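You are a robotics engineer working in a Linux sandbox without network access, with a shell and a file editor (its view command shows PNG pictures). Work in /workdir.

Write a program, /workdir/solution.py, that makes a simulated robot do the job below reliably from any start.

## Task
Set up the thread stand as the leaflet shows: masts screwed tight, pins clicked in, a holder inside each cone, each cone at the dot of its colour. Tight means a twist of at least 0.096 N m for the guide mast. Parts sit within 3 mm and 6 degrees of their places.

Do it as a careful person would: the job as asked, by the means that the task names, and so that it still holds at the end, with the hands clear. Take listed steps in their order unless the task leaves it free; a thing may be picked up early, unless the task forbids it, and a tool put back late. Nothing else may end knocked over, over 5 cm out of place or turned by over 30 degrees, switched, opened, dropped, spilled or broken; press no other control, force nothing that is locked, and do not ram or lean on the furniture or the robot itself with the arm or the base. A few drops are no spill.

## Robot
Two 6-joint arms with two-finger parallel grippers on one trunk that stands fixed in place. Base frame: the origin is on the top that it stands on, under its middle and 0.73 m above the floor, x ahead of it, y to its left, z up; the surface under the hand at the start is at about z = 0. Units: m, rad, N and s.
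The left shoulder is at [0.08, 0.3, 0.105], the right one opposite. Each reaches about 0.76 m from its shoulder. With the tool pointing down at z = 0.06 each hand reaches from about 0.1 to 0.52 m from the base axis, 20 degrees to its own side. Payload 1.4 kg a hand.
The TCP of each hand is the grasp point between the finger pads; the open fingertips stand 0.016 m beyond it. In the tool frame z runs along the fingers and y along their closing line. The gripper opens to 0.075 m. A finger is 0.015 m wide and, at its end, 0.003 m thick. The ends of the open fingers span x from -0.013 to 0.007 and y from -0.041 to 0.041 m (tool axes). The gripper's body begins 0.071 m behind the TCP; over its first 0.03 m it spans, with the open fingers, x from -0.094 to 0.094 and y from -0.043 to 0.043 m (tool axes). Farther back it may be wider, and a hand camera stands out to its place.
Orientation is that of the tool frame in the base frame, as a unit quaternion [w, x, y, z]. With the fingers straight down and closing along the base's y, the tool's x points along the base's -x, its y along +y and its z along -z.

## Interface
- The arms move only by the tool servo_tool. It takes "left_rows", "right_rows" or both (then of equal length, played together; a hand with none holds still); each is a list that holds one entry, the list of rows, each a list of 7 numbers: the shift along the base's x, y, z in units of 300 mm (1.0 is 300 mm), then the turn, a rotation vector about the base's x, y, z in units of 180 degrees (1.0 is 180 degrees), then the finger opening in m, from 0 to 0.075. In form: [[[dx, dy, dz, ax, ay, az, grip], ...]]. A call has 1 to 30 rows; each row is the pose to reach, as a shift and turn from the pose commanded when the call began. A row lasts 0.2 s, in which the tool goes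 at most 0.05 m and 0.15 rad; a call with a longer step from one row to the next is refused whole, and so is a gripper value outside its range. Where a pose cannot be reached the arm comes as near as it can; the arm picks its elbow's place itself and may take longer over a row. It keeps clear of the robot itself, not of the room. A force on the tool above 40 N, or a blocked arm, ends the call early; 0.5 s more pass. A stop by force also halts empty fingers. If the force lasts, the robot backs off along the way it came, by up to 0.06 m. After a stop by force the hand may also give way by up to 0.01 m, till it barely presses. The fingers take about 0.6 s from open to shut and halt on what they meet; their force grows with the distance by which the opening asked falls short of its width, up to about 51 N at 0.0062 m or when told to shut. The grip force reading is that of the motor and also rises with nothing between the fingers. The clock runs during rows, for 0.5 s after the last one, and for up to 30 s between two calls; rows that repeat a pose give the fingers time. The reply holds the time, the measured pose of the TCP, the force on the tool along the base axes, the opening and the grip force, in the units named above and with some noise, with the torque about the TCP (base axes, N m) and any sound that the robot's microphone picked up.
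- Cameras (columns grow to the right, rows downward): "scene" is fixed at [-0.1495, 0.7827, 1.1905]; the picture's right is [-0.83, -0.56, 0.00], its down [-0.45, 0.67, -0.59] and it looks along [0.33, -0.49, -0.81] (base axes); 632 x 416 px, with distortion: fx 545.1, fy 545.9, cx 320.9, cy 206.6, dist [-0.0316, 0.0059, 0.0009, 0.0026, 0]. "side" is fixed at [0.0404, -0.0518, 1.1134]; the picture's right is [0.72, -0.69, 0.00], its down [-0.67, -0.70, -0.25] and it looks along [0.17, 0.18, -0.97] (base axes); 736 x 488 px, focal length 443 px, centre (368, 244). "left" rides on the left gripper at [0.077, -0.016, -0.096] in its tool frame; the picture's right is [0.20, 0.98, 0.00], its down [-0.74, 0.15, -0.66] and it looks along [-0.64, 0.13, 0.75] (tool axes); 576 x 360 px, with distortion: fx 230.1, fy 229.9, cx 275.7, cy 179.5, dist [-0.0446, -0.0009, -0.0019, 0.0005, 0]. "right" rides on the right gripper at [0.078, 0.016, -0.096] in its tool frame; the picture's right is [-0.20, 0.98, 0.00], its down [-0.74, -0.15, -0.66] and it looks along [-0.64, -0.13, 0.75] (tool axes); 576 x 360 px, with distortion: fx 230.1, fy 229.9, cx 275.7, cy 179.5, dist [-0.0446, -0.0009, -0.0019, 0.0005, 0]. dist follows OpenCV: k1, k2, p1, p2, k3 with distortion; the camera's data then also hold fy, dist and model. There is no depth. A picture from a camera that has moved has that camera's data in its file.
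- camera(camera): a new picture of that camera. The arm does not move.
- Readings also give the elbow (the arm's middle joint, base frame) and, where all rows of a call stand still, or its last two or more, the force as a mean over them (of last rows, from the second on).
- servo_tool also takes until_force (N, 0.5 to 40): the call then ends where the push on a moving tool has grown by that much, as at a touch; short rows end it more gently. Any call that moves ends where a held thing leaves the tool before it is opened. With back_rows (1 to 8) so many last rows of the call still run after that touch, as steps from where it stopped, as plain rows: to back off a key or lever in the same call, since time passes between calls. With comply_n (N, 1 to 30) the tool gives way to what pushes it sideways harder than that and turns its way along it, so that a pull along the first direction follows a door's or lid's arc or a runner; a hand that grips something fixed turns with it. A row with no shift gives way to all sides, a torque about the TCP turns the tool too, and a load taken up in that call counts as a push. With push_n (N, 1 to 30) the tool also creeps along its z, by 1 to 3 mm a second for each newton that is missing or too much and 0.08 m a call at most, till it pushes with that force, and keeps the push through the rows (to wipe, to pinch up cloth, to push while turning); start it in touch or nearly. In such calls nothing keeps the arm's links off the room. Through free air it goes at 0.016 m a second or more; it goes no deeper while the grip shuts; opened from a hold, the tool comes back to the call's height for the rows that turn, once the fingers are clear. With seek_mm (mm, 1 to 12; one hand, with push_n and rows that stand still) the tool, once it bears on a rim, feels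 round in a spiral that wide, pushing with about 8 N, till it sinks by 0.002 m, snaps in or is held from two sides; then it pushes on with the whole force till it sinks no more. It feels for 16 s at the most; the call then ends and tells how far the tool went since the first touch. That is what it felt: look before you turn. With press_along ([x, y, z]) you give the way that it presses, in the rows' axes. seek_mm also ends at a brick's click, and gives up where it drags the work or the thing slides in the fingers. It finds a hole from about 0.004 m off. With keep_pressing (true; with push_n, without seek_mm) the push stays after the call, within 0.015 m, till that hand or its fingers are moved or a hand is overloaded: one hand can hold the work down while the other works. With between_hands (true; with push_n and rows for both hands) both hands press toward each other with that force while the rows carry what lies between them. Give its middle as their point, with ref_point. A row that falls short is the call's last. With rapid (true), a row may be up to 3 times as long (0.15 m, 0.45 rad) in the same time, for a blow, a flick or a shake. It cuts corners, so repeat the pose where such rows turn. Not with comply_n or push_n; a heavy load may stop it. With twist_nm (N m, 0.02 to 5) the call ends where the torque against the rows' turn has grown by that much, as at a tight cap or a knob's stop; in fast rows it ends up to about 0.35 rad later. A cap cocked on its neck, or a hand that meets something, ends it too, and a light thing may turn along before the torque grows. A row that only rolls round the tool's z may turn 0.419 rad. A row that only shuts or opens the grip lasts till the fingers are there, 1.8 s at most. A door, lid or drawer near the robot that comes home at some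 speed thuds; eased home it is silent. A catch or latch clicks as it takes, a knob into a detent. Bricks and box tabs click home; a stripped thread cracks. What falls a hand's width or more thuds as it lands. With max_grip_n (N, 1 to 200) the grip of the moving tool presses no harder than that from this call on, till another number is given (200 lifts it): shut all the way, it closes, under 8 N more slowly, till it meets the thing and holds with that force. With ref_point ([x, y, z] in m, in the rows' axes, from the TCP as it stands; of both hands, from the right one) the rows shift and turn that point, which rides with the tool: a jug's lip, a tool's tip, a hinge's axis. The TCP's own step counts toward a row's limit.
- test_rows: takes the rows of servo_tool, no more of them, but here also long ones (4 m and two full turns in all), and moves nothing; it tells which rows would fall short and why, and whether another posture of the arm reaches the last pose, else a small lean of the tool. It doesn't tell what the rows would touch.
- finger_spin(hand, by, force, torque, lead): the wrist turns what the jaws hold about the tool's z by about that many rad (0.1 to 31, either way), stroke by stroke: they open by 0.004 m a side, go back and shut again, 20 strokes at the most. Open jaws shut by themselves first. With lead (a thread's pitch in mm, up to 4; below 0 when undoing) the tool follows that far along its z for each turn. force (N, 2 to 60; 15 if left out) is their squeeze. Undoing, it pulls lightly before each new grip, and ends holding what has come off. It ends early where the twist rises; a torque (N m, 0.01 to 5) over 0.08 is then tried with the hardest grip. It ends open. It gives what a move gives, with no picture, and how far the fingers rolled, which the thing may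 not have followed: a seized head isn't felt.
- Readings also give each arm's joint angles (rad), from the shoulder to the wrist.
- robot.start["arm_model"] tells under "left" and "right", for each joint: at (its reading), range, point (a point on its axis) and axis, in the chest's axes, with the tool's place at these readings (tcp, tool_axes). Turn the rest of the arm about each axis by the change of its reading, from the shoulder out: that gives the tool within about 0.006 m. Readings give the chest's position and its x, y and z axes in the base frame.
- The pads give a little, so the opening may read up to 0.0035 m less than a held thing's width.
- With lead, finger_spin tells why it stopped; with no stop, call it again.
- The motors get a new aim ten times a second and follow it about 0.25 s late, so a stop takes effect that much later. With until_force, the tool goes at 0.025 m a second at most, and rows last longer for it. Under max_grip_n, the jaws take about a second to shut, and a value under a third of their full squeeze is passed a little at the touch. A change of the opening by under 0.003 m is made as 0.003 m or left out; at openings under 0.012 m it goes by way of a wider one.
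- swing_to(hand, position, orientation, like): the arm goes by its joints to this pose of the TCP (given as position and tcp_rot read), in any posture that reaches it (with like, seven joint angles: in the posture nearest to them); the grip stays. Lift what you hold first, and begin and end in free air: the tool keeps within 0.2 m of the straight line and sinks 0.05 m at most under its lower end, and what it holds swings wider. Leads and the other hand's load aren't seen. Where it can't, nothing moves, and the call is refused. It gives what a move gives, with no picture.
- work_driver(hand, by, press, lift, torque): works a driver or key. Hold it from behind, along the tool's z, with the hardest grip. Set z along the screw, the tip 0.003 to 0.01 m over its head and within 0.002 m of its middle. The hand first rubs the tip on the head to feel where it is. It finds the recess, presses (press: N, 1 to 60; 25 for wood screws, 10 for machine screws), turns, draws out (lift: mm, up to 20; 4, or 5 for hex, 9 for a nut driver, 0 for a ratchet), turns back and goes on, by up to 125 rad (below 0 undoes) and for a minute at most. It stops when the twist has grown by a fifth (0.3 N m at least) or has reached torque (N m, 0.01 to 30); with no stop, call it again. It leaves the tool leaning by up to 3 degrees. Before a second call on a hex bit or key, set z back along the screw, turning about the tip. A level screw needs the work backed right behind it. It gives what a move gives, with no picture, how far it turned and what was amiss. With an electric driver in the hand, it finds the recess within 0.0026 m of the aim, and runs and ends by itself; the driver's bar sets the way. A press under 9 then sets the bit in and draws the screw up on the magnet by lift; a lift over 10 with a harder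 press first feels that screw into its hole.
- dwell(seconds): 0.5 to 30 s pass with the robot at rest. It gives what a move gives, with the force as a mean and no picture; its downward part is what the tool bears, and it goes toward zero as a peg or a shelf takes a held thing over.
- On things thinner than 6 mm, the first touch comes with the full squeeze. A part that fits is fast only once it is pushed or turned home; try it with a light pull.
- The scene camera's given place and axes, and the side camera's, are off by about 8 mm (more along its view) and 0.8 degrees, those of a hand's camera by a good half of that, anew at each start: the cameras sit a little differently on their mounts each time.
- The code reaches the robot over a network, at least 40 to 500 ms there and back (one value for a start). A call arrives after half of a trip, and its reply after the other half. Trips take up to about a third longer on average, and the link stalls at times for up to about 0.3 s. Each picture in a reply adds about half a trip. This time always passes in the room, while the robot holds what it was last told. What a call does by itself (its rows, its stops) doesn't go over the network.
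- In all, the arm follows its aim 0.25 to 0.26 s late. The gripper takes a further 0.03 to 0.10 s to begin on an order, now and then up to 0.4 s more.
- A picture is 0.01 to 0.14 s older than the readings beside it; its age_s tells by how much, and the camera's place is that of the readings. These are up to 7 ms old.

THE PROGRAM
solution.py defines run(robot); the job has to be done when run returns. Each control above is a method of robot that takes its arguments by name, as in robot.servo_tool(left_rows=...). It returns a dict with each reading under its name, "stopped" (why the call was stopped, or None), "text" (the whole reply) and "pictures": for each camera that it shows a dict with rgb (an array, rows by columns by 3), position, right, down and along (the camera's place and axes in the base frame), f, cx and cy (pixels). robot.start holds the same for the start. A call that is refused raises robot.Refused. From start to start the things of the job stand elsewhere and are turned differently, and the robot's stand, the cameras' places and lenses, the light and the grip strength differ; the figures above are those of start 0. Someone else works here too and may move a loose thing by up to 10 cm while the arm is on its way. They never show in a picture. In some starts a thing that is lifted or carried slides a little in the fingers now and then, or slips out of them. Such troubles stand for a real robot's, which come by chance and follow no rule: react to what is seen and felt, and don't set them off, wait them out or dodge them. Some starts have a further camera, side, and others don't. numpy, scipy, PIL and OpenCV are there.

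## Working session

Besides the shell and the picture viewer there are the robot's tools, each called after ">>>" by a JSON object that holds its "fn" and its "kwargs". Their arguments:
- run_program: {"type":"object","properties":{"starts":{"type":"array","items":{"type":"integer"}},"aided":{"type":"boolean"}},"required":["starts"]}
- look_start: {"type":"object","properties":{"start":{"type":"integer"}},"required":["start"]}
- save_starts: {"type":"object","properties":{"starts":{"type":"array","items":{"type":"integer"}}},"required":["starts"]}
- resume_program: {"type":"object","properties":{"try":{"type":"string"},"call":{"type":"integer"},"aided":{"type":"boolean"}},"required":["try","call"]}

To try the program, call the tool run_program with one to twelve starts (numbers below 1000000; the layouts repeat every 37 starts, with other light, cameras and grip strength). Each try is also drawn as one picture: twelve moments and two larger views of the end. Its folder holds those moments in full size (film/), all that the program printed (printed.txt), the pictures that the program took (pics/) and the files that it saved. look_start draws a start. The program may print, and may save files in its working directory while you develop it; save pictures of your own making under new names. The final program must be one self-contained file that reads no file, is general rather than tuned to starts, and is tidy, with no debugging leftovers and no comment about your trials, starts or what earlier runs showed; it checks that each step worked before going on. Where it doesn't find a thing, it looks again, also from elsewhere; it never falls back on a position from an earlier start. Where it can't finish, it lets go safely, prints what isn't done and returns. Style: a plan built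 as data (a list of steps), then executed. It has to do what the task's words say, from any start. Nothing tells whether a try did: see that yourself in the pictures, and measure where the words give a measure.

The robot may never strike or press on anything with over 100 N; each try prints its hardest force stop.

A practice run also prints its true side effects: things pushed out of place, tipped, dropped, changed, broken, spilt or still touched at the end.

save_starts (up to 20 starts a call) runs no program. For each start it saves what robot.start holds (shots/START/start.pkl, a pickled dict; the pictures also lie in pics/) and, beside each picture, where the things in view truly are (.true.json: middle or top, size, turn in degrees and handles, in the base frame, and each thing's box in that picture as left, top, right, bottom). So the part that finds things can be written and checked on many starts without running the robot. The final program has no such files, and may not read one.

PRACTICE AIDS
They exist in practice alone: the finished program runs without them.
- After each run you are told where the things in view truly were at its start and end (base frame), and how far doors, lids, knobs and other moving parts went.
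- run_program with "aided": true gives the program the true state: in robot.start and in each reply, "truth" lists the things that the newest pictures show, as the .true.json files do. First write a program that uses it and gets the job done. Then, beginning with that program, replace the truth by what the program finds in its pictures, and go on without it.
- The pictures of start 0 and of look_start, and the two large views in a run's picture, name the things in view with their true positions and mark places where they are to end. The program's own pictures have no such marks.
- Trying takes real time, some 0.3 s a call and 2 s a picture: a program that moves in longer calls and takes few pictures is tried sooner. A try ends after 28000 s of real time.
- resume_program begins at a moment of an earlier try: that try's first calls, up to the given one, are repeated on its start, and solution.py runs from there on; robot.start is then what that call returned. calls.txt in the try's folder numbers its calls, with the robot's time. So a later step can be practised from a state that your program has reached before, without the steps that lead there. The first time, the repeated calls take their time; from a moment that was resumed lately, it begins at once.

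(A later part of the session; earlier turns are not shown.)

```bash
cd /workdir; cat src/h_grasp.py src/i_look.py src/j_stock.py
```

```text
# ---------------------------------------------------------------- choosing grasps

PAD = np.array([-2.5, 0, 4]) * MM
LIFT = 0.014


class Handling:
    """How a kind of part is held.

    Its grips are the tool's poses in the part's frame: the pads' middle at a level and an offset
    along x, drawn back by shallow, and the tool leant from the part's axis about its closing line.
    The part may be spun about its axis in any of them. capture: from how far off it finds its seat.
    play: how far it commonly lies off in the fingers: across and along itself, and pivoted between the pads.
    """

    def __init__(self, levels, leans, opening, squeeze, capture, play, retreat, shallows=(0,), offsets=(0,), spins=24):
        level, lean, shallow, offset = (lattice(levels, leans, shallows, offsets) * [MM, np.pi / 180, MM, MM]).T
        self.grips = grip_pose(level, lean, offset) @ frame(-np.outer(shallow, Z))
        self.costs = 60 * shallow + 3 * abs(offset) + 8 * abs(level - level[0]) + (lean < -0.1) * (1.2 if len(offsets) == 1 and capture < 1.5 else 0.1)
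        self.spins = turn(2, np.arange(spins) * 2 * np.pi / spins)
        self.opening, self.squeeze, self.capture, self.retreat = opening * MM, squeeze, capture * MM, np.array(retreat) * MM
        self.play = np.array([play[0], 0.4, play[1], play[2], 12]) * MM


def grip_pose(level, lean, offset=0.0):
    return frame(np.multiply.outer(level, Z) + np.multiply.outer(offset, X)) @ turn(1, np.pi - lean) @ frame(-PAD)


def leans(*upright):
    """Leans for a standing part, and those for a lying one."""
    return [*upright, *(way * lean for lean in (66, 78, 92, 106, 120, 134) for way in (1, -1))]


HANDLING = {
    MAST: Handling([90, 72], leans(0, 10, 18, 26, 34, 42, 50, 58), 38, 200, 1.15, (1.2, 0.3, 20), [-28, 0, -12], (0, 7)),
    PIN: Handling([50], leans(0, 8, 16, 24, 32, 40, 47, 54, 60), 30, 200, 1.1, (1.2, 0.3, 20), [0, 0, -38], (0, 10)),
    HOLDER: Handling([17, 20], leans(0, 10, 20, 30, 38, 45, 58, -10, -20, -30, -55), 44, 200, 2.0, (1.0, 1.0, 25), [0, 0, -32], (0, 4, 7)),
    CONE: Handling([60, 48], leans(0, 10, 18, 26, 34, 42, 50, 58, -15, -30, -42, -54), 60, 35, 3.0, (1.0, 1.0, 20), [0, 0, -48], (0, 8)),
    BAR: Handling([4], range(-40, 41, 8), 40, 200, 1.0, (0.7, 1.2, 25), [0, 0, -28], (5,), (0, 34, -34, 66, -66), 2),
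}


def fits_round(hand, shape, grips, opening):
    """Whether the open hand is clear of the part itself in each grip."""
    spheres = hand_spheres(hand, opening)
    gaps = Obstacles(shape.rods(), [box(frame(Z), -X, X)]).distance(carry(grips, spheres[:, :3])) - spheres[:, 3]
    return gaps.min(1) > 2 * MM


@dataclass
class Leg:
    """One arm takes a part with this grip and lets it go at a place."""
    arm: Arm
    grip: np.ndarray
    place: Place


class Planner:
    """Finds the grasps, and the places to hand over or turn a part, that bring it to its seat."""

    def __init__(self, world, finder):
        self.world, self.finder, self.locator, self.chance = world, finder, world.locator, finder.chance

    def room(self, arm, part):
        return Room(arm, self.world.obstacles(arm.hand, (part,), parked=True), HANDLING[part.shape].opening)

    def costs(self, room, shape, place, grips, tries=99, care=1.0):
        """What it costs to take or leave a part at a place, by grip and spin; infinite if it can't be done.

        tries: how many spins of each grip are looked into. care scales the margins.
        """
        arm, handling = room.arm, HANDLING[shape]
        tools = place.now(self.locator) @ handling.spins @ grips[:, None]
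        postures = arm.solve(np.stack([tools, tools @ frame(handling.retreat), moved(tools, Z * (place.mouth + LIFT))], 2))
        lowest = carry(tools, [[0.086, 0, -0.11], [-0.08, 0, -0.07]])[..., 2].min(2)
        reach = np.where(lowest > 0.018, joint_room(postures).min(2), -1)
        reach[reach > 0] = arm.room(postures[reach > 0]).min(1)
        tilt = np.arccos(np.clip(-tools[..., 2, 2], -1, 1))
        costs = np.where(reach > 0.045 * care, 0.015 / np.maximum(reach, 0.01) + 0.4 * tilt ** 2, np.inf)
        costs[costs.argsort(1).argsort(1) >= tries] = np.inf
        open_ones = np.isfinite(costs)
        gaps = room.clearance(postures[open_ones].reshape(-1, 6)).reshape(-1, 3).min(1)
        costs[open_ones] += np.where(gaps > 3 * MM * care, 0.002 / np.maximum(gaps - 2 * MM, MM), np.inf)
        return costs

    def free_spots(self, part, count, size):
        """Some spots with size of free room on the mat or the table, most of them within reach of both arms."""
        locator = self.locator
        cells = carry(locator.mat, lattice(np.arange(-0.3, 0.16, 0.015), span(0.48, 0.015), [-MAT_TOP]))
        away = np.array([length((cells - arm_root(hand))[:, :2]) for hand in HANDS])
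        ground = cells[:, None] + np.r_[[0 * Z], circle(6) / 2, circle(14)] * (size + 0.012)
        floors = locator.floor(ground)
        gaps = self.world.obstacles(None, (part,), parked=True).distance(ground + Z * (floors[..., None] + 8 * MM))
        free = (np.ptp(floors, axis=1) == 0) & (floors[:, 0] < PLATE_TOP) & (gaps.min(1) > 9 * MM)
        odds = free * (away.min(0) > 0.17) * (away.min(0) < 0.42) * (1e-9 + (1 + 12 * part.upright * (away.max(0) < 0.47)))
        if not part.upright:
            odds *= np.exp(-length(cells - part.middle) / 0.25)
        return cells[self.chance.choice(len(cells), min(count, np.count_nonzero(odds)), False, (odds + 1e-30) / (odds + 1e-30).sum())]

    def stopovers(self, part, goal):
        """Yield more and more places where the part may wait on its way, each with the pose in which it comes to rest."""
        shape, rested = part.shape, self.finder.rested
        if shape in RODS:
            taken = [other.seat for other in self.world.parts]
            yield [(seat, seat) for seat in SEATS[shape] if seat is not goal and seat not in taken]
        elif shape is not BAR:
            standing = [Place(pose) for pose in rested(shape, self.free_spots(part, 24, shape.radius(0)), np.eye(4))]
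            yield [(place, place) for place in standing]
            if not part.upright:
                tipped = turn(2, np.arange(6) * np.pi / 3) @ turn(1, 0.5 * np.arctan2(shape.radius(0), shape.height / 2))
                yield [(Place(pose), place) for place in standing[:8] for pose in rested(shape, place.pose[:3, 3], tipped)]
        if not part.upright:
            spots = self.free_spots(part, 6, shape.height / 2)
            poses = np.concatenate([self.finder.laid(shape, spots, heading) for heading in np.arange(8) * np.pi / 4])
            yield [(place, place) for place in map(Place, poses)]

    def first_leg(self, part, goal):
        """The first leg of the cheapest way to the goal."""
        shape, handling, arms = part.shape, HANDLING[part.shape], list(self.world.arms.values())
        rooms = [self.room(arm, part) for arm in arms]
        usable = fits_round(arms[0].hand, shape, handling.grips, handling.opening)
        grips, extra = handling.grips[usable], handling.costs[usable]

        @functools.cache
        def table(place, tries=2):
            return np.array([self.costs(room, shape, place, grips, tries) for room in rooms])

        first = table(Place(part.pose, part.mouth), 99)
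        places, leaving, taking = [goal], [table(goal, 99).min(2)], [np.inf + extra + np.zeros((2, 1))]
        for more in itertools.chain([[]], self.stopovers(part, goal)):
            places += [place for place, _ in more]
            leaving += [table(place).min(2) + 0.5 * place.on_plate for place, _ in more]
            taking += [table(settled).min(2) for _, settled in more]
            legs = (np.array(taking) + np.array(leaving)[:, None] + extra).min((2, 3)) + 1
            onward = dijkstra(np.where(np.isinf(legs), 0, legs), indices=0)
            totals = first.min(2) + extra + np.array(leaving) + 1 + onward[:, None, None]
            if totals.min() < 2.8 + 1.8 * (len(places) > 1) + 1.2 * (not part.upright):
                break
        if np.isinf(totals.min()):
            raise Trouble(f"no grasp brings the {shape.name} to its seat")
        place, arm, grip = np.unravel_index(totals.argmin(), totals.shape)
        return Leg(arms[arm], handling.spins[first[arm, grip].argmin()] @ grips[grip], places[place])

    def screwing(self, mast):
        """The arm and its tool poses, in the mast's frame, for the longest stroke that tightens the mast."""
        angles, offers = np.arange(0, -4 * np.pi, -np.pi / 18), []
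        retreat = frame(HANDLING[MAST].retreat)
        for arm in self.world.arms.values():
            room = self.room(arm, mast)
            for level, lean in lattice([0.091, 0.1], np.radians([0, 6, 12, 20, 28])):
                grips = turn(2, angles) @ grip_pose(level, lean)
                postures = arm.solve(mast.seat.now(self.locator) @ np.stack([grips[:36], grips[:36] @ retreat]))
                good = arm.room(np.nan_to_num(postures)) > 0.05
                good[good] = room.clearance(postures[good]) > 6 * MM
                good, entry = np.tile(good, 2)
                smooth = np.tile(abs(postures[0] - np.roll(postures[0], 1, 0)).max(1) < 0.4, 2)
                for first in np.flatnonzero(good[:36]):
                    count = 1 + np.argmin(np.r_[(good & smooth)[first + 1:first + 19], False])
                    doors = np.flatnonzero(entry[first:first + count])
                    if count > 4 and len(doors):
                        offers.append((count * (1 - 1.2 * lean), arm, grips[first:first + count], doors[0]))
        if not offers:
            raise Trouble("no hand can turn the mast")
        return max(offers, key=lambda offer: offer[0])[1:]


# ---------------------------------------------------------------- getting about and looking

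FOLDED = np.array([0, -0.55, 1.95, 1.2, 0, 0])
TALLEST, TALLEST_LOOSE = 0.18, 0.11
KEPT_VIEWS = 30


class Scout:
    """Takes the arms from place to place, and their cameras to where they see what is wanted."""

    def __init__(self, robot):
        self.robot = robot
        self.eyes = Eyes(robot.start)
        self.locator = self.eyes.locator
        self.arms = {hand: Arm(robot, hand, self.eyes) for hand in HANDS}
        self.world = World(self.locator, self.arms)
        self.chance = np.random.default_rng(0)
        self.views = []
        self.lid = TALLEST

    def room(self, arm):
        held = arm.held
        return Room(arm, self.world.obstacles(arm.hand, (held,)), arm.stance.opening, held and held.shape, arm.in_hand, self.lid)

    def withdraw(self, arm):
        """Take the hand out from among the parts: by the way, or up to the level, that was noted for that."""
        arm.anchor()
        way, level, arm.way_out, arm.clear_level = arm.way_out, arm.clear_level, None, None
        if way is not None:
            arm.glide(arm.tool @ way, 0.01)
        elif level is not None and level > arm.tool[2, 3] + 2 * MM:
            arm.glide(moved(arm.tool, Z * (level - arm.tool[2, 3])), 0.01)
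        arm.check_hold()

    def travel(self, arm, joints, alone=True):
        """Take an arm to a posture; alone: the other arm gets out of the way first."""
        for other in self.arms.values():
            if alone and other is not arm:
                self.park(other)
        self.withdraw(arm)
        reply = arm.follow(eased(self.room(arm).route(arm.joints, joints)), rest=1, free=True)
        arm.check_hold()
        if reply["stopped"] or abs(arm.joints - joints).max() > 0.12:
            raise Trouble(f"the {arm.hand} arm did not get through")

    def park(self, arm):
        if abs(arm.joints - arm.rest).max() > 0.15:
            self.travel(arm, arm.rest, alone=False)

    def choose_rest(self, arm):
        """Fold the arm and turn it outward as far as there is room."""
        postures = FOLDED + np.outer(np.linspace(1.4, 0, 8) * HANDS[arm.hand], np.eye(6)[0])
        gaps = Room(arm, self.world.obstacles(arm.hand), OPEN).clearance(postures)
        arm.rest = postures[np.argmax(np.minimum(gaps, 0.03))]

    def look(self, arm):
        view = View(self.robot.camera(camera=arm.hand)["pictures"][arm.hand])
        arm.note(view.pose @ inverse(self.locator.mounts[arm.hand]))
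        held = [carry(arm.in_hand, hull) for hull in arm.held.shape.hulls()] if arm.held else []
        spheres = rod_beads(self.world.rods(arm.hand, (arm.held,)))
        if self.eyes.take_in(view, arm.hand, arm.stance, spheres, held):
            self.views = self.views[-KEPT_VIEWS:] + [view]
        for part in self.world.parts:
            if part.seat:
                part.pose = self.locator.plate @ part.local
        return view

    def sight(self, arm, cameras, targets, distance):
        """How well each camera sees each target, a target being points that all have to show."""
        lens = self.eyes.lens(arm.hand, arm.stance.opening)
        points = targets.reshape(-1, 3)
        local = carry(inverse(cameras), points)
        away = length(local)
        steep = (cameras[:, None, 2, 3] - points[:, 2]) / away
        quality = lens.sees(local) * np.clip(2.5 - 1.5 * away / distance, 0, 1) * np.clip(4 * steep - 1.2, 0, 1)
        return quality.reshape(len(cameras), *targets.shape[:2]).min(2)

    def vantage(self, arm, targets, weights, distance, earlier):
        """The posture that shows most of the targets, away from earlier views, and its worth."""
        count, chance, mount = 8000, self.chance, self.locator.mount(arm.hand)
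        middles = targets.mean(1)[chance.choice(len(targets), count, p=weights / weights.sum())]
        away = middles - arm_root(arm.hand)
        yaw, lean, roll = chance.uniform([-1.6, -0.5, -2], [1.6, 1.1, 2], (count, 3)).T
        tools = turn(2, np.arctan2(away[:, 1], away[:, 0]) + yaw) @ turn(1, -lean) @ turn(2, roll) @ turn(1, np.pi)
        rays = unit(chance.uniform([-0.7, -0.55, 1], [0.7, 0.05, 1], (count, 3))) * chance.uniform(0.7, 1.15, (count, 1))
        tools = moved(tools, middles - carry(tools, carry(mount, rays * distance)[:, None])[:, 0])
        postures = arm.solve(tools)
        usable = np.flatnonzero(arm.room(postures) > 0.06)[:900]
        postures, cameras = postures[usable], tools[usable] @ mount
        worth = self.sight(arm, cameras, targets, distance) @ weights
        for view in earlier:
            worth *= 1 - 0.9 * np.exp(-(length(cameras[:, :3, 3] - view.eye) / (0.45 * distance)) ** 2)
        worth /= 1 + 0.6 * length((postures - arm.joints) * JOINT_SWEEP)
        room = Room(arm, self.world.obstacles(arm.hand, parked=True), arm.stance.opening, lid=self.lid)
        order = np.argsort(-worth)
        for first in range(0, len(order), 48):
            batch = order[first:first + 48]
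            for best in batch[(room.gaps(postures[batch]) > [0.02, 0]).all(1)][:1]:
                return postures[best], worth[best]
        return None, 0

    def tour(self, arms, targets, weights, distance, most, fading=0.3, earlier=()):
        """Yield views of the targets; what has been seen counts less for the next one."""
        weights, views = np.array(weights, float), list(earlier)
        for _ in range(most):
            offers = {arm: self.vantage(arm, targets, weights, distance, views) for arm in arms}
            arm = max(offers, key=lambda arm: offers[arm][1])
            if not offers[arm][1]:
                return
            try:
                self.travel(arm, offers[arm][0])
            except Trouble:
                continue
            views.append(self.look(arm))
            weights *= 1 - (1 - fading) * self.sight(arm, views[-1].pose[None], targets, distance)[0]
            yield views[-1]

    def raise_hands(self):
        for arm in [arm for arm in self.arms.values() if arm.rest is not FOLDED]:
            arm.anchor()
            start = forward(arm.hand, arm.rest)[:3, 3]
            inward = unit((arm_root(arm.hand) - start) * [1, 1, 0])
            arm.glide(leaning_tool(arm.hand, start + 0.06 * inward + 0.08 * Z, 0.35), 0.02)
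            arm.rest = FOLDED

    def get_bearings(self):
        """Find the plate and the mat with both hands, and learn how the arms err."""
        for arm in self.arms.values():
            places = lattice(np.arange(0.16, 0.37, 0.04), span(0.3, 0.04), [PLATE_TOP])
            rows = places[:, None] + DOTS[::2, 1:2] * Y * 1.15
            if self.eyes.whites:
                rows = carry(self.locator.plate, DOTS)[:, None]
            for _ in self.tour([arm], rows, np.ones(len(rows)), 0.45, 16):
                if arm.hand in self.eyes.whites:
                    break
            else:
                raise Trouble(f"the {arm.hand} hand's camera does not find the base plate")
            spots = carry(self.locator.plate, lattice(span(0.06, 0.06), span(0.18, 0.045), [0]))[:, None]
            list(self.tour([arm], spots, np.ones(len(spots)), 0.32, 4, fading=0.6))
        if self.locator.mat is None:
            raise Trouble("the mat is not found")


# ---------------------------------------------------------------- keeping track of the parts

SURE = 0.55
TABLE_LOW, TABLE_HIGH = np.array([-0.42, -0.64]), np.array([0.37, 0.57])


class Stock(Scout):
    """Finds the parts, and finds them again when they have been moved or have slipped."""

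    def __init__(self, robot):
        super().__init__(robot)
        self.finder = Finder(self.world, self.chance)
        self.lost_at, self.given_up = None, []

    def parts(self, shape, colour=None):
        return [part for part in self.world.parts if part.shape is shape and colour in (None, part.colour)]

    def lacking(self):
        kit = [(BAR, None, 1), (RACK, WOOD, 1), *((CONE, colour, 1) for colour in self.eyes.dot_colours),
               (HOLDER, None, 5), (MAST, None, 2), (PIN, None, 5)]
        counts = [count - len(self.parts(*kind)) - self.given_up.count(kind) for *kind, count in kit]
        return [(shape, colour, count) for (shape, colour, _), count in zip(kit, counts) if count > 0]

    def table_cells(self, pitch):
        axes = (np.arange(low, high, pitch) for low, high in zip(TABLE_LOW, TABLE_HIGH))
        return carry(self.locator.mat, lattice(*axes, [-MAT_TOP]))

    def explore(self, count):
        """Look at those places on the table that the pictures so far show least.

        What is lacking is expected near where it was lost, or else near others of its kind.
        """
        locator, cells = self.locator, self.table_cells(0.04) + 0.02 * Z
        cells = cells[self.world.obstacles(None, self.world.parts, parked=True).distance(cells + 0.02 * Z) > 0]
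        if self.lost_at is None:
            weights = np.exp(-length(np.maximum(abs(carry(inverse(locator.mat), cells)[:, :2]) - MAT_HALF, 0)) / 0.2)
            weights *= ~within(locator.plate, PLATE_HALF, cells)
            kin = [part.middle for shape, _, _ in self.lacking() for part in self.parts(shape)] if self.world.parts else []
            if kin:
                weights *= 0.1 + np.exp(-length(cells[:, None] - kin).min(1) / 0.15)
        else:
            weights = np.exp(-length((cells - self.lost_at)[:, :2]) / 0.08)
        for view in self.views:
            weights *= 1 - 0.8 * view.sees(cells) * np.clip((0.5 - length(cells - view.eye)) / 0.15, 0, 1)
        list(self.tour(self.arms.values(), cells[:, None], weights + 1e-9, 0.32, count))

    def survey(self):
        self.explore(4)
        self.locator.centre_mat(self.views)
        self.explore(4)
        self.locator.centre_mat(self.views)
        self.world.mat_known = True
        self.take_stock()
        self.lid = TALLEST_LOOSE
        for arm in self.arms.values():
            self.choose_rest(arm)

    def search(self, views, shape, colour, around=None, reach=0.0, instead=None):
        """Parts of a kind in these views that are not known yet, all over the table or around a place."""
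        pitch = {CONE: 8, BAR: 5, RACK: 6}.get(shape, 4) * MM / (2 if 0 < reach < 0.05 else 1)
        if around is None:
            cells = self.table_cells(pitch)
            if shape not in (CONE, HOLDER) and self.lost_at is None:
                cells = cells[within(self.locator.mat, MAT_HALF, cells) & ~within(self.locator.plate, PLATE_HALF, cells)]
        else:
            cells = around * [1, 1, 0] + lattice(span(reach, pitch), span(reach, pitch), [0])
        room = self.world.obstacles(None, (instead,), parked=True)
        cells = cells[room.distance(cells + Z * (self.locator.floor(cells)[:, None] + 6 * MM)) > min(7.5 * MM, 0.8 * shape.radius(0))]
        taken = [part for part in self.world.parts if part is not instead]
        return self.finder.search(views, shape, colour, cells, taken, self.lost_at is not None)

    def add(self, part):
        self.world.parts.append(part)
        for view in self.views:
            view.hide_behind(rod_beads(part.rods()))
        if part.shape is MAST and part.upright:
            part.mouth = 16 * MM
            self.world.fittings.append([*part.foot, *(part.foot + Z * part.mouth), 5 * MM, 5 * MM])
        if part.shape is BAR:
            self.world.fittings += [[*carry(part.pose, [x, -0.014, -0.008]), *carry(part.pose, [x, 0.014, -0.008]), 0.009, 0.009]
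                                    for x in (-0.1, 0.1)]
        if part.shape is RACK:
            for hole in carry(part.pose, RACK_HOLES):
                self.add(Part(PIN, frame(hole), mouth=RACK.height, sureness=SURE))

    def lose(self, part):
        """Strike a part from the list; the pictures so far may show it where it no longer is."""
        self.world.parts.remove(part)
        if part.sureness >= SURE or self.lid == TALLEST_LOOSE:
            self.views, self.lost_at = self.views[-1:], part.middle

    def take_stock(self, rounds=7):
        """Look until every part is known for sure, or has to be given up."""
        for _ in range(rounds):
            for shape, colour, _ in self.lacking():
                count = sum(count for *kind, count in self.lacking() if kind == [shape, colour])
                if count and (shape is not PIN or self.lost_at is not None):
                    for part in self.search(self.views, shape, colour, self.lost_at if shape in RODS else None, 0.16)[:count]:
                        self.add(part)
            for part in [part for part in self.world.parts if part.sureness < SURE]:
                self.inspect(part, self.arms.values())
            if not self.lacking():
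                return
            self.explore(3)
        self.given_up += [[shape, colour] for shape, colour, count in self.lacking() for _ in range(count)]

    def inspect(self, part, arms):
        """Find a part anew from near by. Gives the views; none, if it isn't there and has been struck off."""
        points = rod_beads(part.rods())[:, :3]
        targets = (points[[0, len(points) // 2, -1], None] + circle(4) * part.shape.radius(0)).reshape(1, -1, 3)
        views, least = [], 1 + (part.shape is not CONE and part.shape is not HOLDER or not part.upright)
        for view in self.tour(arms, targets, [1], self.lid + 0.11 + 0.3 * length(points[0] - points[-1]), least + 2):
            views.append(view)
            if len(views) >= least and self.refind(part, views):
                part.sureness = 1
                return views
        self.lose(part)
        return []

    def refind(self, part, views):
        if part.mouth or part.shape in (BAR, RACK):
            trial = copy.copy(part)
            found = [trial] if share(self.finder.fit(views, trial, 3 * MM)) > 0.36 else []
        else:
            found = self.search(views, part.shape, part.colour, part.middle, 0.024, part)
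            found = [other for other in found if other.sureness > 0.42]
        if found:
            part.pose, part.local = found[0].pose, found[0].local
        return bool(found)

    def look(self, arm):
        """Take a picture, and put in doubt what it should show but doesn't."""
        view = super().look(arm)
        for part in self.world.parts:
            covered = part.shape is HOLDER and any(length(cone.foot - part.foot) < 0.02 for cone in self.parts(CONE))
            if part.shape in (CONE, HOLDER, BAR) and not covered and part is not arm.held and length(part.middle - view.eye) < 0.33:
                good, in_sight, whole = support([view], part.signs, part.colour, part.pose[None], 3)[:, 0]
                if in_sight > max(40, 0.6 * whole) and good < 0.15 * in_sight:
                    part.sureness = 0
        return view
```

```bash
cd /workdir; cat src/k_skills.py src/l_job.py
```

```text
# ---------------------------------------------------------------- handling the parts

TIGHT = 0.13
# A part is home within HOME of its seat's level, and is led BEARING below that. A dab comes down by DAB.
HOME, BEARING, DAB = 3.7 * MM, 4 * MM, 12 * MM
PECKS, RUN_UP = 24, 0.014


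class Fitter(Stock):
    """Picks parts up, seats them and fastens them."""

    def __init__(self, robot):
        super().__init__(robot)
        self.planner = Planner(self.world, self.finder)

    def open(self, arm, opening):
        if abs(arm.grip - opening) > MM or abs(arm.stance.opening - opening) > 4 * MM:
            arm.hold(1, opening)

    def close(self, arm, width, squeeze):
        arm.hold(2, 0, max_grip_n=squeeze)
        if not max(3 * MM, width - 6 * MM) < arm.stance.opening < width + 4 * MM:
            raise Trouble("the fingers did not close on the part")

    def watch(self, arm, part, views):
        """Correct the pose of the part that the hand is going for."""
        views.append(self.look(arm))
        if not (part.seat and part.shape in RODS):
            self.finder.fit(views, part, 1.5 * MM)
            good, in_sight, _ = support(views[-1:], part.signs, part.colour, part.pose[None], 2)[:, 0]
            if in_sight > 60 and good < 0.2 * in_sight:
                part.sureness = 0
        if min(other.sureness for other in self.world.parts) == 0:
            raise Trouble("something is no longer where it was")

    def pick(self, arm, part, grip, views):
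        handling = HANDLING[part.shape]
        self.open(arm, handling.opening)
        self.travel(arm, arm.solve(part.pose @ grip @ frame(handling.retreat)))
        self.watch(arm, part, views)
        arm.way_out = frame(handling.retreat)
        arm.glide(part.pose @ grip, 0.008, rest=1)
        self.watch(arm, part, views)
        arm.settle(part.pose @ grip, 1.5 * MM, PAD, 3)
        self.close(arm, 2 * part.shape.radius(carry(grip, PAD)[2]), handling.squeeze)
        arm.take(part, centred(part.shape, inverse(arm.tool) @ part.pose))
        arm.way_out, arm.clear_level = None, arm.tool[2, 3] + part.mouth + LIFT
        part.seat, part.mouth, part.fastened = None, 0, False
        self.withdraw(arm)

    def holding(self, arm, place, offsets):
        """The tool's poses that hold the part at these offsets from a place."""
        return moved(place.now(self.locator) @ inverse(arm.in_hand), offsets)

    def offset(self, arm, place):
        return (arm.tool @ arm.in_hand - place.now(self.locator))[:3, 3]

    def best_offset(self, arm, place, offsets, wanted):
        """Of the offsets from a place that are wanted most, a near one that leaves the arm room."""
        postures = arm.solve(self.holding(arm, place, offsets))
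        gaps = np.where(arm.room(postures) > 0.03, self.room(arm).gaps(np.nan_to_num(postures))[:, 0], -1)
        return offsets[np.argmax(wanted + 300 * np.minimum(gaps, 6 * MM) - 3 * length(offsets - self.offset(arm, place)))]

    def touch_off(self, arm, seat):
        """Feel how far a rod sticks out of the fingers, on the plate beside its seat."""
        middle, above = seat.now(self.locator)[:3, 3], Z * (seat.mouth + LIFT)
        level = Z * (PLATE_TOP - middle[2])
        spots = circle(12) * (arm.held.shape.radius(0) + 9 * MM) + level + 6 * MM * Z
        spot = self.best_offset(arm, seat, spots, within(self.locator.plate, PLATE_HALF, middle + spots, -0.01)) * [1, 1, 0]
        arm.glide(self.holding(arm, seat, spot + above))
        arm.glide(self.holding(arm, seat, spot + level - 6 * MM * Z), 0.008)
        arm.take(arm.held, arm.in_hand @ frame(Z * (level - self.offset(arm, seat))))
        arm.glide(self.holding(arm, seat, spot + above))
        arm.check_hold()

    def show_foot(self, arm, seat):
        """Hold a rod where its foot shows against a plain ground: a mast's over the mat, a pin's over the plate."""
        locator, foot = self.locator, TELLTALES[arm.held.shape][0]
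        offsets = lattice(span(0.042, 0.007), span(0.042, 0.007), [seat.mouth + LIFT])
        tools = self.holding(arm, seat, offsets)
        eyes = (tools @ locator.mount(arm.hand))[:, None, :3, 3]
        halo = np.concatenate([circle(8) * (foot.radius(0) + 3 * MM) + Z * z for z in (-4 * MM, 0, foot.height)])
        sights = carry(tools @ arm.in_hand, halo) - eyes
        ground = eyes + sights * (PLATE_TOP - eyes[..., 2:]) / sights[..., 2:]
        plain = within(locator.plate, PLATE_HALF, ground)
        if arm.held.shape is MAST:
            plain = ~plain
        else:
            plain &= length(ground[:, :, None] - carry(locator.plate, np.r_[HOLES, DOTS, STUDS])).min(2) > 8 * MM
        arm.glide(self.holding(arm, seat, self.best_offset(arm, seat, offsets, 2 * plain.mean(1))))

    def regard(self, arm):
        """See how the part lies in the fingers: as a rule within its play, at times slid or pivoted well beyond."""
        shape, view = arm.held.shape, copy.copy(self.look(arm))
        view.depth = view.depth_to_held
        arm.take(arm.held, pose_in_hand(view, arm.tool, arm.held, arm.in_hand, self.chance))

    def put(self, arm, place):
        """Bring the part that the hand holds down on a place, or into a seat."""
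        part, handling = arm.held, HANDLING[arm.held.shape]
        costs = self.planner.costs(self.planner.room(arm, part), part.shape, place, inverse(arm.in_hand)[None], care=0.4)[0]
        if np.isinf(costs.min()):
            raise Trouble(f"the {part.shape.name} cannot be set down as it is held")
        arm.take(part, arm.in_hand @ inverse(handling.spins[costs.argmin()]))
        above = Z * (place.mouth + LIFT)
        self.travel(arm, arm.solve(self.holding(arm, place, above)))
        arm.clear_level, arm.heard_click = self.holding(arm, place, above)[2, 3], False
        if part.shape in RODS and place.on_plate:
            self.touch_off(arm, place)
            self.show_foot(arm, place)
        self.regard(arm)
        if not place.mouth:
            self.lower(arm, place, 0 * Z)
            return
        self.peck(arm, place)
        if part.shape is BAR:
            self.regard(arm)
            ends = BAR.rods()[0, :6].reshape(2, 3)
            if length(carry(inverse(place.now(self.locator)) @ arm.tool @ arm.in_hand, ends)[:, :2] - ends[:, :2]).max() > 4 * MM:
                raise Trouble("the guide bar is not down on both pegs")

    def lower(self, arm, place, aside):
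        """Take the part down step by step for as long as it follows, most gently at first."""
        goal = first = self.offset(arm, place)[2]
        for step in itertools.chain([4 * MM] * 2, itertools.repeat(9 * MM)):
            goal = max(goal - step, -BEARING)
            arm.glide(self.holding(arm, place, aside * (1 + max(goal, 0) / max(first, MM)) / 2 + goal * Z), step / 2.2)
            arm.check_hold()
            if goal == -BEARING or self.offset(arm, place)[2] - goal > step + MM:
                return

    def dab(self, arm, seat, aim):
        """Lift the part and bring it slowly down to this offset from its seat; gives where it got to.

        Each joint comes from the same side every time, so that friction leaves the same miss.
        """
        here = self.offset(arm, seat)
        way = np.r_[[here + Z * max(aim[2] + DAB - here[2], 0)], aim + np.outer(np.linspace(DAB, 0, 8), Z)]
        lifted, *descent = arm.solve(self.holding(arm, seat, way))
        turns = descent[-1] - descent[0]
        run_up = np.where(abs(turns) > 0.004, np.sign(turns), [1, 1, 1, 1, -1, 1]) * np.maximum(RUN_UP - abs(turns), 0)
        arm.follow([lifted, *(descent[0] - np.outer([1, 1, 0.5], run_up)), *descent], rest=1)
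        arm.check_hold()
        return self.offset(arm, seat)

    def peck(self, arm, seat):
        """Dab the part's foot where its seat most likely is, until it is home.

        Dabs in the air tell first how the arm misses. The part may catch at more than one level
        on its way; at each the search begins anew.
        """
        capture = HANDLING[arm.held.shape].capture
        steps = span(np.clip(4.5 * capture, 6 * MM, 9 * MM), MM / 4)
        grid = lattice(steps, steps, [0])
        likely = (1 + (length(grid) ** 2 + (grid @ arm.tool[:3, 1]) ** 2) / (1.3 * capture) ** 2) ** -2
        odds, level, stray, hover = likely, seat.mouth, 0 * Z, Z * (seat.mouth + 4 * MM)
        arm.glide(self.holding(arm, seat, hover + Z * (LIFT - 4 * MM)))
        for gain in (1, 0.6, 0.5):
            miss = self.dab(arm, seat, hover + stray) - hover
            stray = np.clip(stray - gain * miss, -4 * MM, 4 * MM)
            if gain < 1 and length(miss[:2]) < MM:
                break
        for _ in range(PECKS):
            aim = grid[cv2.GaussianBlur(odds.reshape(len(steps), -1), (0, 0), 1 + capture / MM).argmax()]
            here = self.dab(arm, seat, aim + stray + Z * (level - 3.5 * MM))
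            landed = here * [1, 1, 0]
            stray = np.clip(stray - 0.35 * (landed - aim), -5 * MM, 5 * MM)
            if here[2] < level - 1.7 * MM:
                self.lower(arm, seat, landed + stray * [1, 1, 0])
                here = self.offset(arm, seat)
            if here[2] < level - 8 * MM and length(here[:2]) > capture + 6 * MM:
                break
            if here[2] < HOME:
                return
            odds = odds if abs(here[2] - level) < 4 * MM else likely
            odds, level = odds * (1 - 0.85 / (1 + (length(grid - landed) / capture) ** 6)), here[2]
        raise Trouble(f"the {arm.held.shape.name} does not find its seat")

    def click(self, arm):
        """Press the pin that stands in its hole until it snaps in."""
        for force in (6, 10, 14, 18, 23, 28):
            if not arm.heard_click:
                arm.follow(arm.solve(moved(arm.tool, -2 * MM * Z))[None], 1, force=-force * Z, point=arm.in_hand[:3, 3])
        if not arm.heard_click:
            raise Trouble("the pin does not click")

    def release(self, arm, place, sunk=0.0):
        part, handling = arm.held, HANDLING[arm.held.shape]
        arm.glide(arm.tool)
        part.pose = moved(place.now(self.locator), -sunk * Z if place.on_plate else self.offset(arm, place) * [1, 1, 0])
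        if part.upright and not place.on_plate:
            part.pose = self.finder.rested(part.shape, part.middle, np.eye(4))
        part.mouth = place.mouth + sunk
        if place.on_plate:
            part.seat, part.local = place, inverse(self.locator.plate) @ part.pose
        arm.take(None, None)
        arm.hold(1, handling.opening)
        arm.way_out = frame(handling.retreat)
        self.withdraw(arm)

    def screw(self, mast):
        """Turn the mast that stands on its stud, stroke by stroke, until it resists with more than TIGHT.

        The fingers slip on it before the thread can come to harm.
        """
        arm, grips, door = self.planner.screwing(mast)
        handling = HANDLING[MAST]

        def stroke(grips, **options):
            reply = arm.follow(arm.solve(mast.seat.now(self.locator) @ grips), rapid=True, **options)
            if reply["stopped"]:
                raise Trouble("the hand is stopped at the mast")
            return reply[arm.hand + "_moment"][2]

        self.open(arm, handling.opening)
        self.travel(arm, arm.solve(mast.seat.now(self.locator) @ grips[door] @ frame(handling.retreat)))
        self.look(arm)
        arm.way_out = frame(handling.retreat)
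        arm.glide(mast.seat.now(self.locator) @ grips[door], 0.01)
        stroke(grips[door::-1])
        self.look(arm)
        idle, turned, resisted = stroke(grips), 0, 0
        while resisted < 2 and turned < 9:
            stroke(grips[::-1])
            self.close(arm, 2 * MAST.radius(0.09), 40 if turned < 5.6 else 200)
            torque = stroke(grips, force=-1.5 * Z, point=PAD) - idle
            resisted = resisted + 1 if torque > TIGHT else 0
            turned += (len(grips) - 1) / 36
            arm.glide(arm.tool)
            arm.hold(1, handling.opening)
        stroke(grips[door:][::-1])
        self.withdraw(arm)
        self.locator.loosen_plate(MM, 0.005)
        if resisted < 2:
            raise Trouble("the mast does not get tight")
        mast.local, mast.fastened = moved(mast.seat.pose, -FASTENING_TRAVEL * Z), True


def pose_in_hand(view, tool, part, in_hand, chance):
    shape, signs, play = part.shape, TELLTALES[part.shape], HANDLING[part.shape].play
    firmness = max(2, support([view], signs, part.colour, (tool @ in_hand)[None])[1, 0] / 30)

    def fit(pivot, spreads):
        start = frame(PAD) @ turn(1, pivot) @ frame(-PAD) @ in_hand
        along = start[:3, 0 if shape is BAR else 2]
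        ways = np.r_[np.c_[[np.cross(Y, along), Y, along], np.zeros((3, 3))], np.c_[np.zeros((2, 3)), [Y, np.cross(Y, along)]]]
        return best_pose([view], signs, part.colour, lambda steps: tool @ nudge(frame(PAD), steps @ ways) @ frame(-PAD) @ start,
                         spreads, chance, firmness)

    steady, merit = fit(0, play)
    pivots = span(0.7, 0.35) if shape in (HOLDER, CONE) else [0]
    slid, other_merit = max((fit(pivot, play * [2.5, 1, 2.5, 4, 1]) for pivot in pivots), key=lambda found: found[1])
    return inverse(tool) @ (slid if other_merit > merit + 0.1 * abs(merit) + 2 * firmness else steady)


def centred(shape, in_hand):
    """The pose that a part takes between the fingers when they close on it."""
    axis = in_hand[:3, 2]
    facing = in_hand[:3, 1] * np.sign(in_hand[1, 1]) if shape is BAR else unit(Y - axis * axis[1])
    in_hand = nudge(frame(PAD), np.r_[0 * Z, np.cross(facing, Y)]) @ frame(-PAD) @ in_hand
    return moved(in_hand, -Y * in_hand[1, 3])


# ---------------------------------------------------------------- the job

ATTEMPTS = 6


class Job(Fitter):
    def __init__(self, robot):
        super().__init__(robot)
        self.order = {}

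    def seat(self, shape, rank):
        """Seats are filled from the far side toward the supply, so that the near ones can serve for handing over."""
        if shape not in self.order:
            supply = np.mean([part.middle for part in self.parts(shape)] or [0 * Z], 0)
            self.order[shape] = sorted(SEATS[shape], key=lambda seat: -length(seat.now(self.locator)[:3, 3] - supply))
        return self.order[shape][rank]

    def in_place(self, shape, seat):
        return any(part.seat is seat and part.fastened and part.sureness for part in self.parts(shape))

    def borne(self, shape, seat):
        """Whether what a part goes on is in its place."""
        if shape is BAR:
            return all(self.in_place(MAST, stud) for stud in SEATS[MAST])
        under = {HOLDER: PIN, CONE: HOLDER}.get(shape)
        return not under or self.in_place(under, SEATS[under][SEATS[shape].index(seat)])

    def choose(self, shape, seat, attempt):
        colour = self.eyes.dot_colours[SEATS[CONE].index(seat)] if shape is CONE else None
        if [shape, colour] in self.given_up and attempt % 3 == 1:
            self.given_up.remove([shape, colour])
            self.take_stock()
        parts = [part for part in self.parts(shape, colour) if not part.fastened or part.seat is seat]
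        begun = [part for part in parts if part.seat is seat or any(arm.held is part for arm in self.arms.values())]
        if not parts:
            raise Trouble(f"no {shape.name} for this seat is found")
        parts.sort(key=lambda part: (not part.seat, length(part.middle - seat.now(self.locator)[:3, 3])))
        return (begun or parts[attempt // 2 % len(parts):])[0]

    def bring(self, part, seat):
        """Take a part to its seat, by way of other places if need be. Gives the arm that holds it there."""
        for arm in self.arms.values():
            if arm.held is part:
                self.put(arm, seat)
                return arm
        for _ in range(4):
            leg, views = self.planner.first_leg(part, seat), []
            if not part.mouth:
                views = self.inspect(part, [leg.arm])
                if not views:
                    raise Trouble(f"the {part.shape.name} is no longer where it was")
                leg = self.planner.first_leg(part, seat)
            self.pick(leg.arm, part, leg.grip, views)
            self.put(leg.arm, leg.place)
            if leg.place is seat:
                return leg.arm
            self.release(leg.arm, leg.place)
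        raise Trouble(f"the {part.shape.name} gets no nearer to its seat")

    def install(self, attempt, shape, rank):
        seat = self.seat(shape, rank)
        if self.in_place(shape, seat):
            return
        if not self.borne(shape, seat):
            raise Trouble(f"what the {shape.name} goes on is not in its place")
        part = self.choose(shape, seat, attempt)
        if not (shape is MAST and part.seat is seat):
            arm = self.bring(part, seat)
            if shape is PIN:
                self.click(arm)
            self.release(arm, seat, FASTENING_TRAVEL * (shape is PIN))
            self.look(arm)
        if shape is MAST:
            self.screw(part)
        part.fastened = True
        if not part.sureness:
            raise Trouble(f"the {shape.name} does not show in its seat")

    def recover(self):
        """Get the hands out of tight places, and bring what is known up to date."""
        for arm in self.arms.values():
            if arm.held and not arm.has_hold():
                part = arm.held
                arm.take(None, None)
                self.lose(part)
            if not arm.held and arm.stance.opening < 0.028:
                arm.hold(1, 0.04)
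            self.withdraw(arm)
        if not any(arm.held for arm in self.arms.values()):
            self.take_stock()

    def find_things(self, attempt):
        self.raise_hands()
        self.get_bearings()
        self.survey()

    def clear_hands(self, attempt):
        for arm in self.arms.values():
            self.park(arm)

    def carry_out(self, step):
        for attempt in range(ATTEMPTS):
            try:
                if self.world.mat_known:
                    self.recover()
                step.action(self, attempt, *step.details)
                return True
            except Trouble as trouble:
                print(f"{step.words}: {trouble}")
        return False


@dataclass
class Step:
    words: str
    action: object
    details: tuple = ()


PLAN = [Step("find the base plate and the parts", Job.find_things),
        *(Step(f"{words} ({rank + 1} of {len(SEATS[shape])})", Job.install, (shape, rank))
          for shape, words in ((MAST, "screw a mast tight"), (PIN, "click a pin in"), (HOLDER, "put a holder on its pin"),
                               (CONE, "put a cone at its dot"), (BAR, "put the guide bar on the masts"))
          for rank in range(len(SEATS[shape]))),
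        Step("take the hands clear", Job.clear_hands)]


def run(robot):
    job = Job(robot)
    undone = [step.words for step in PLAN if not job.carry_out(step)]
    print("Not done: " + "; ".join(undone) if undone else "The thread stand is set up.")
```

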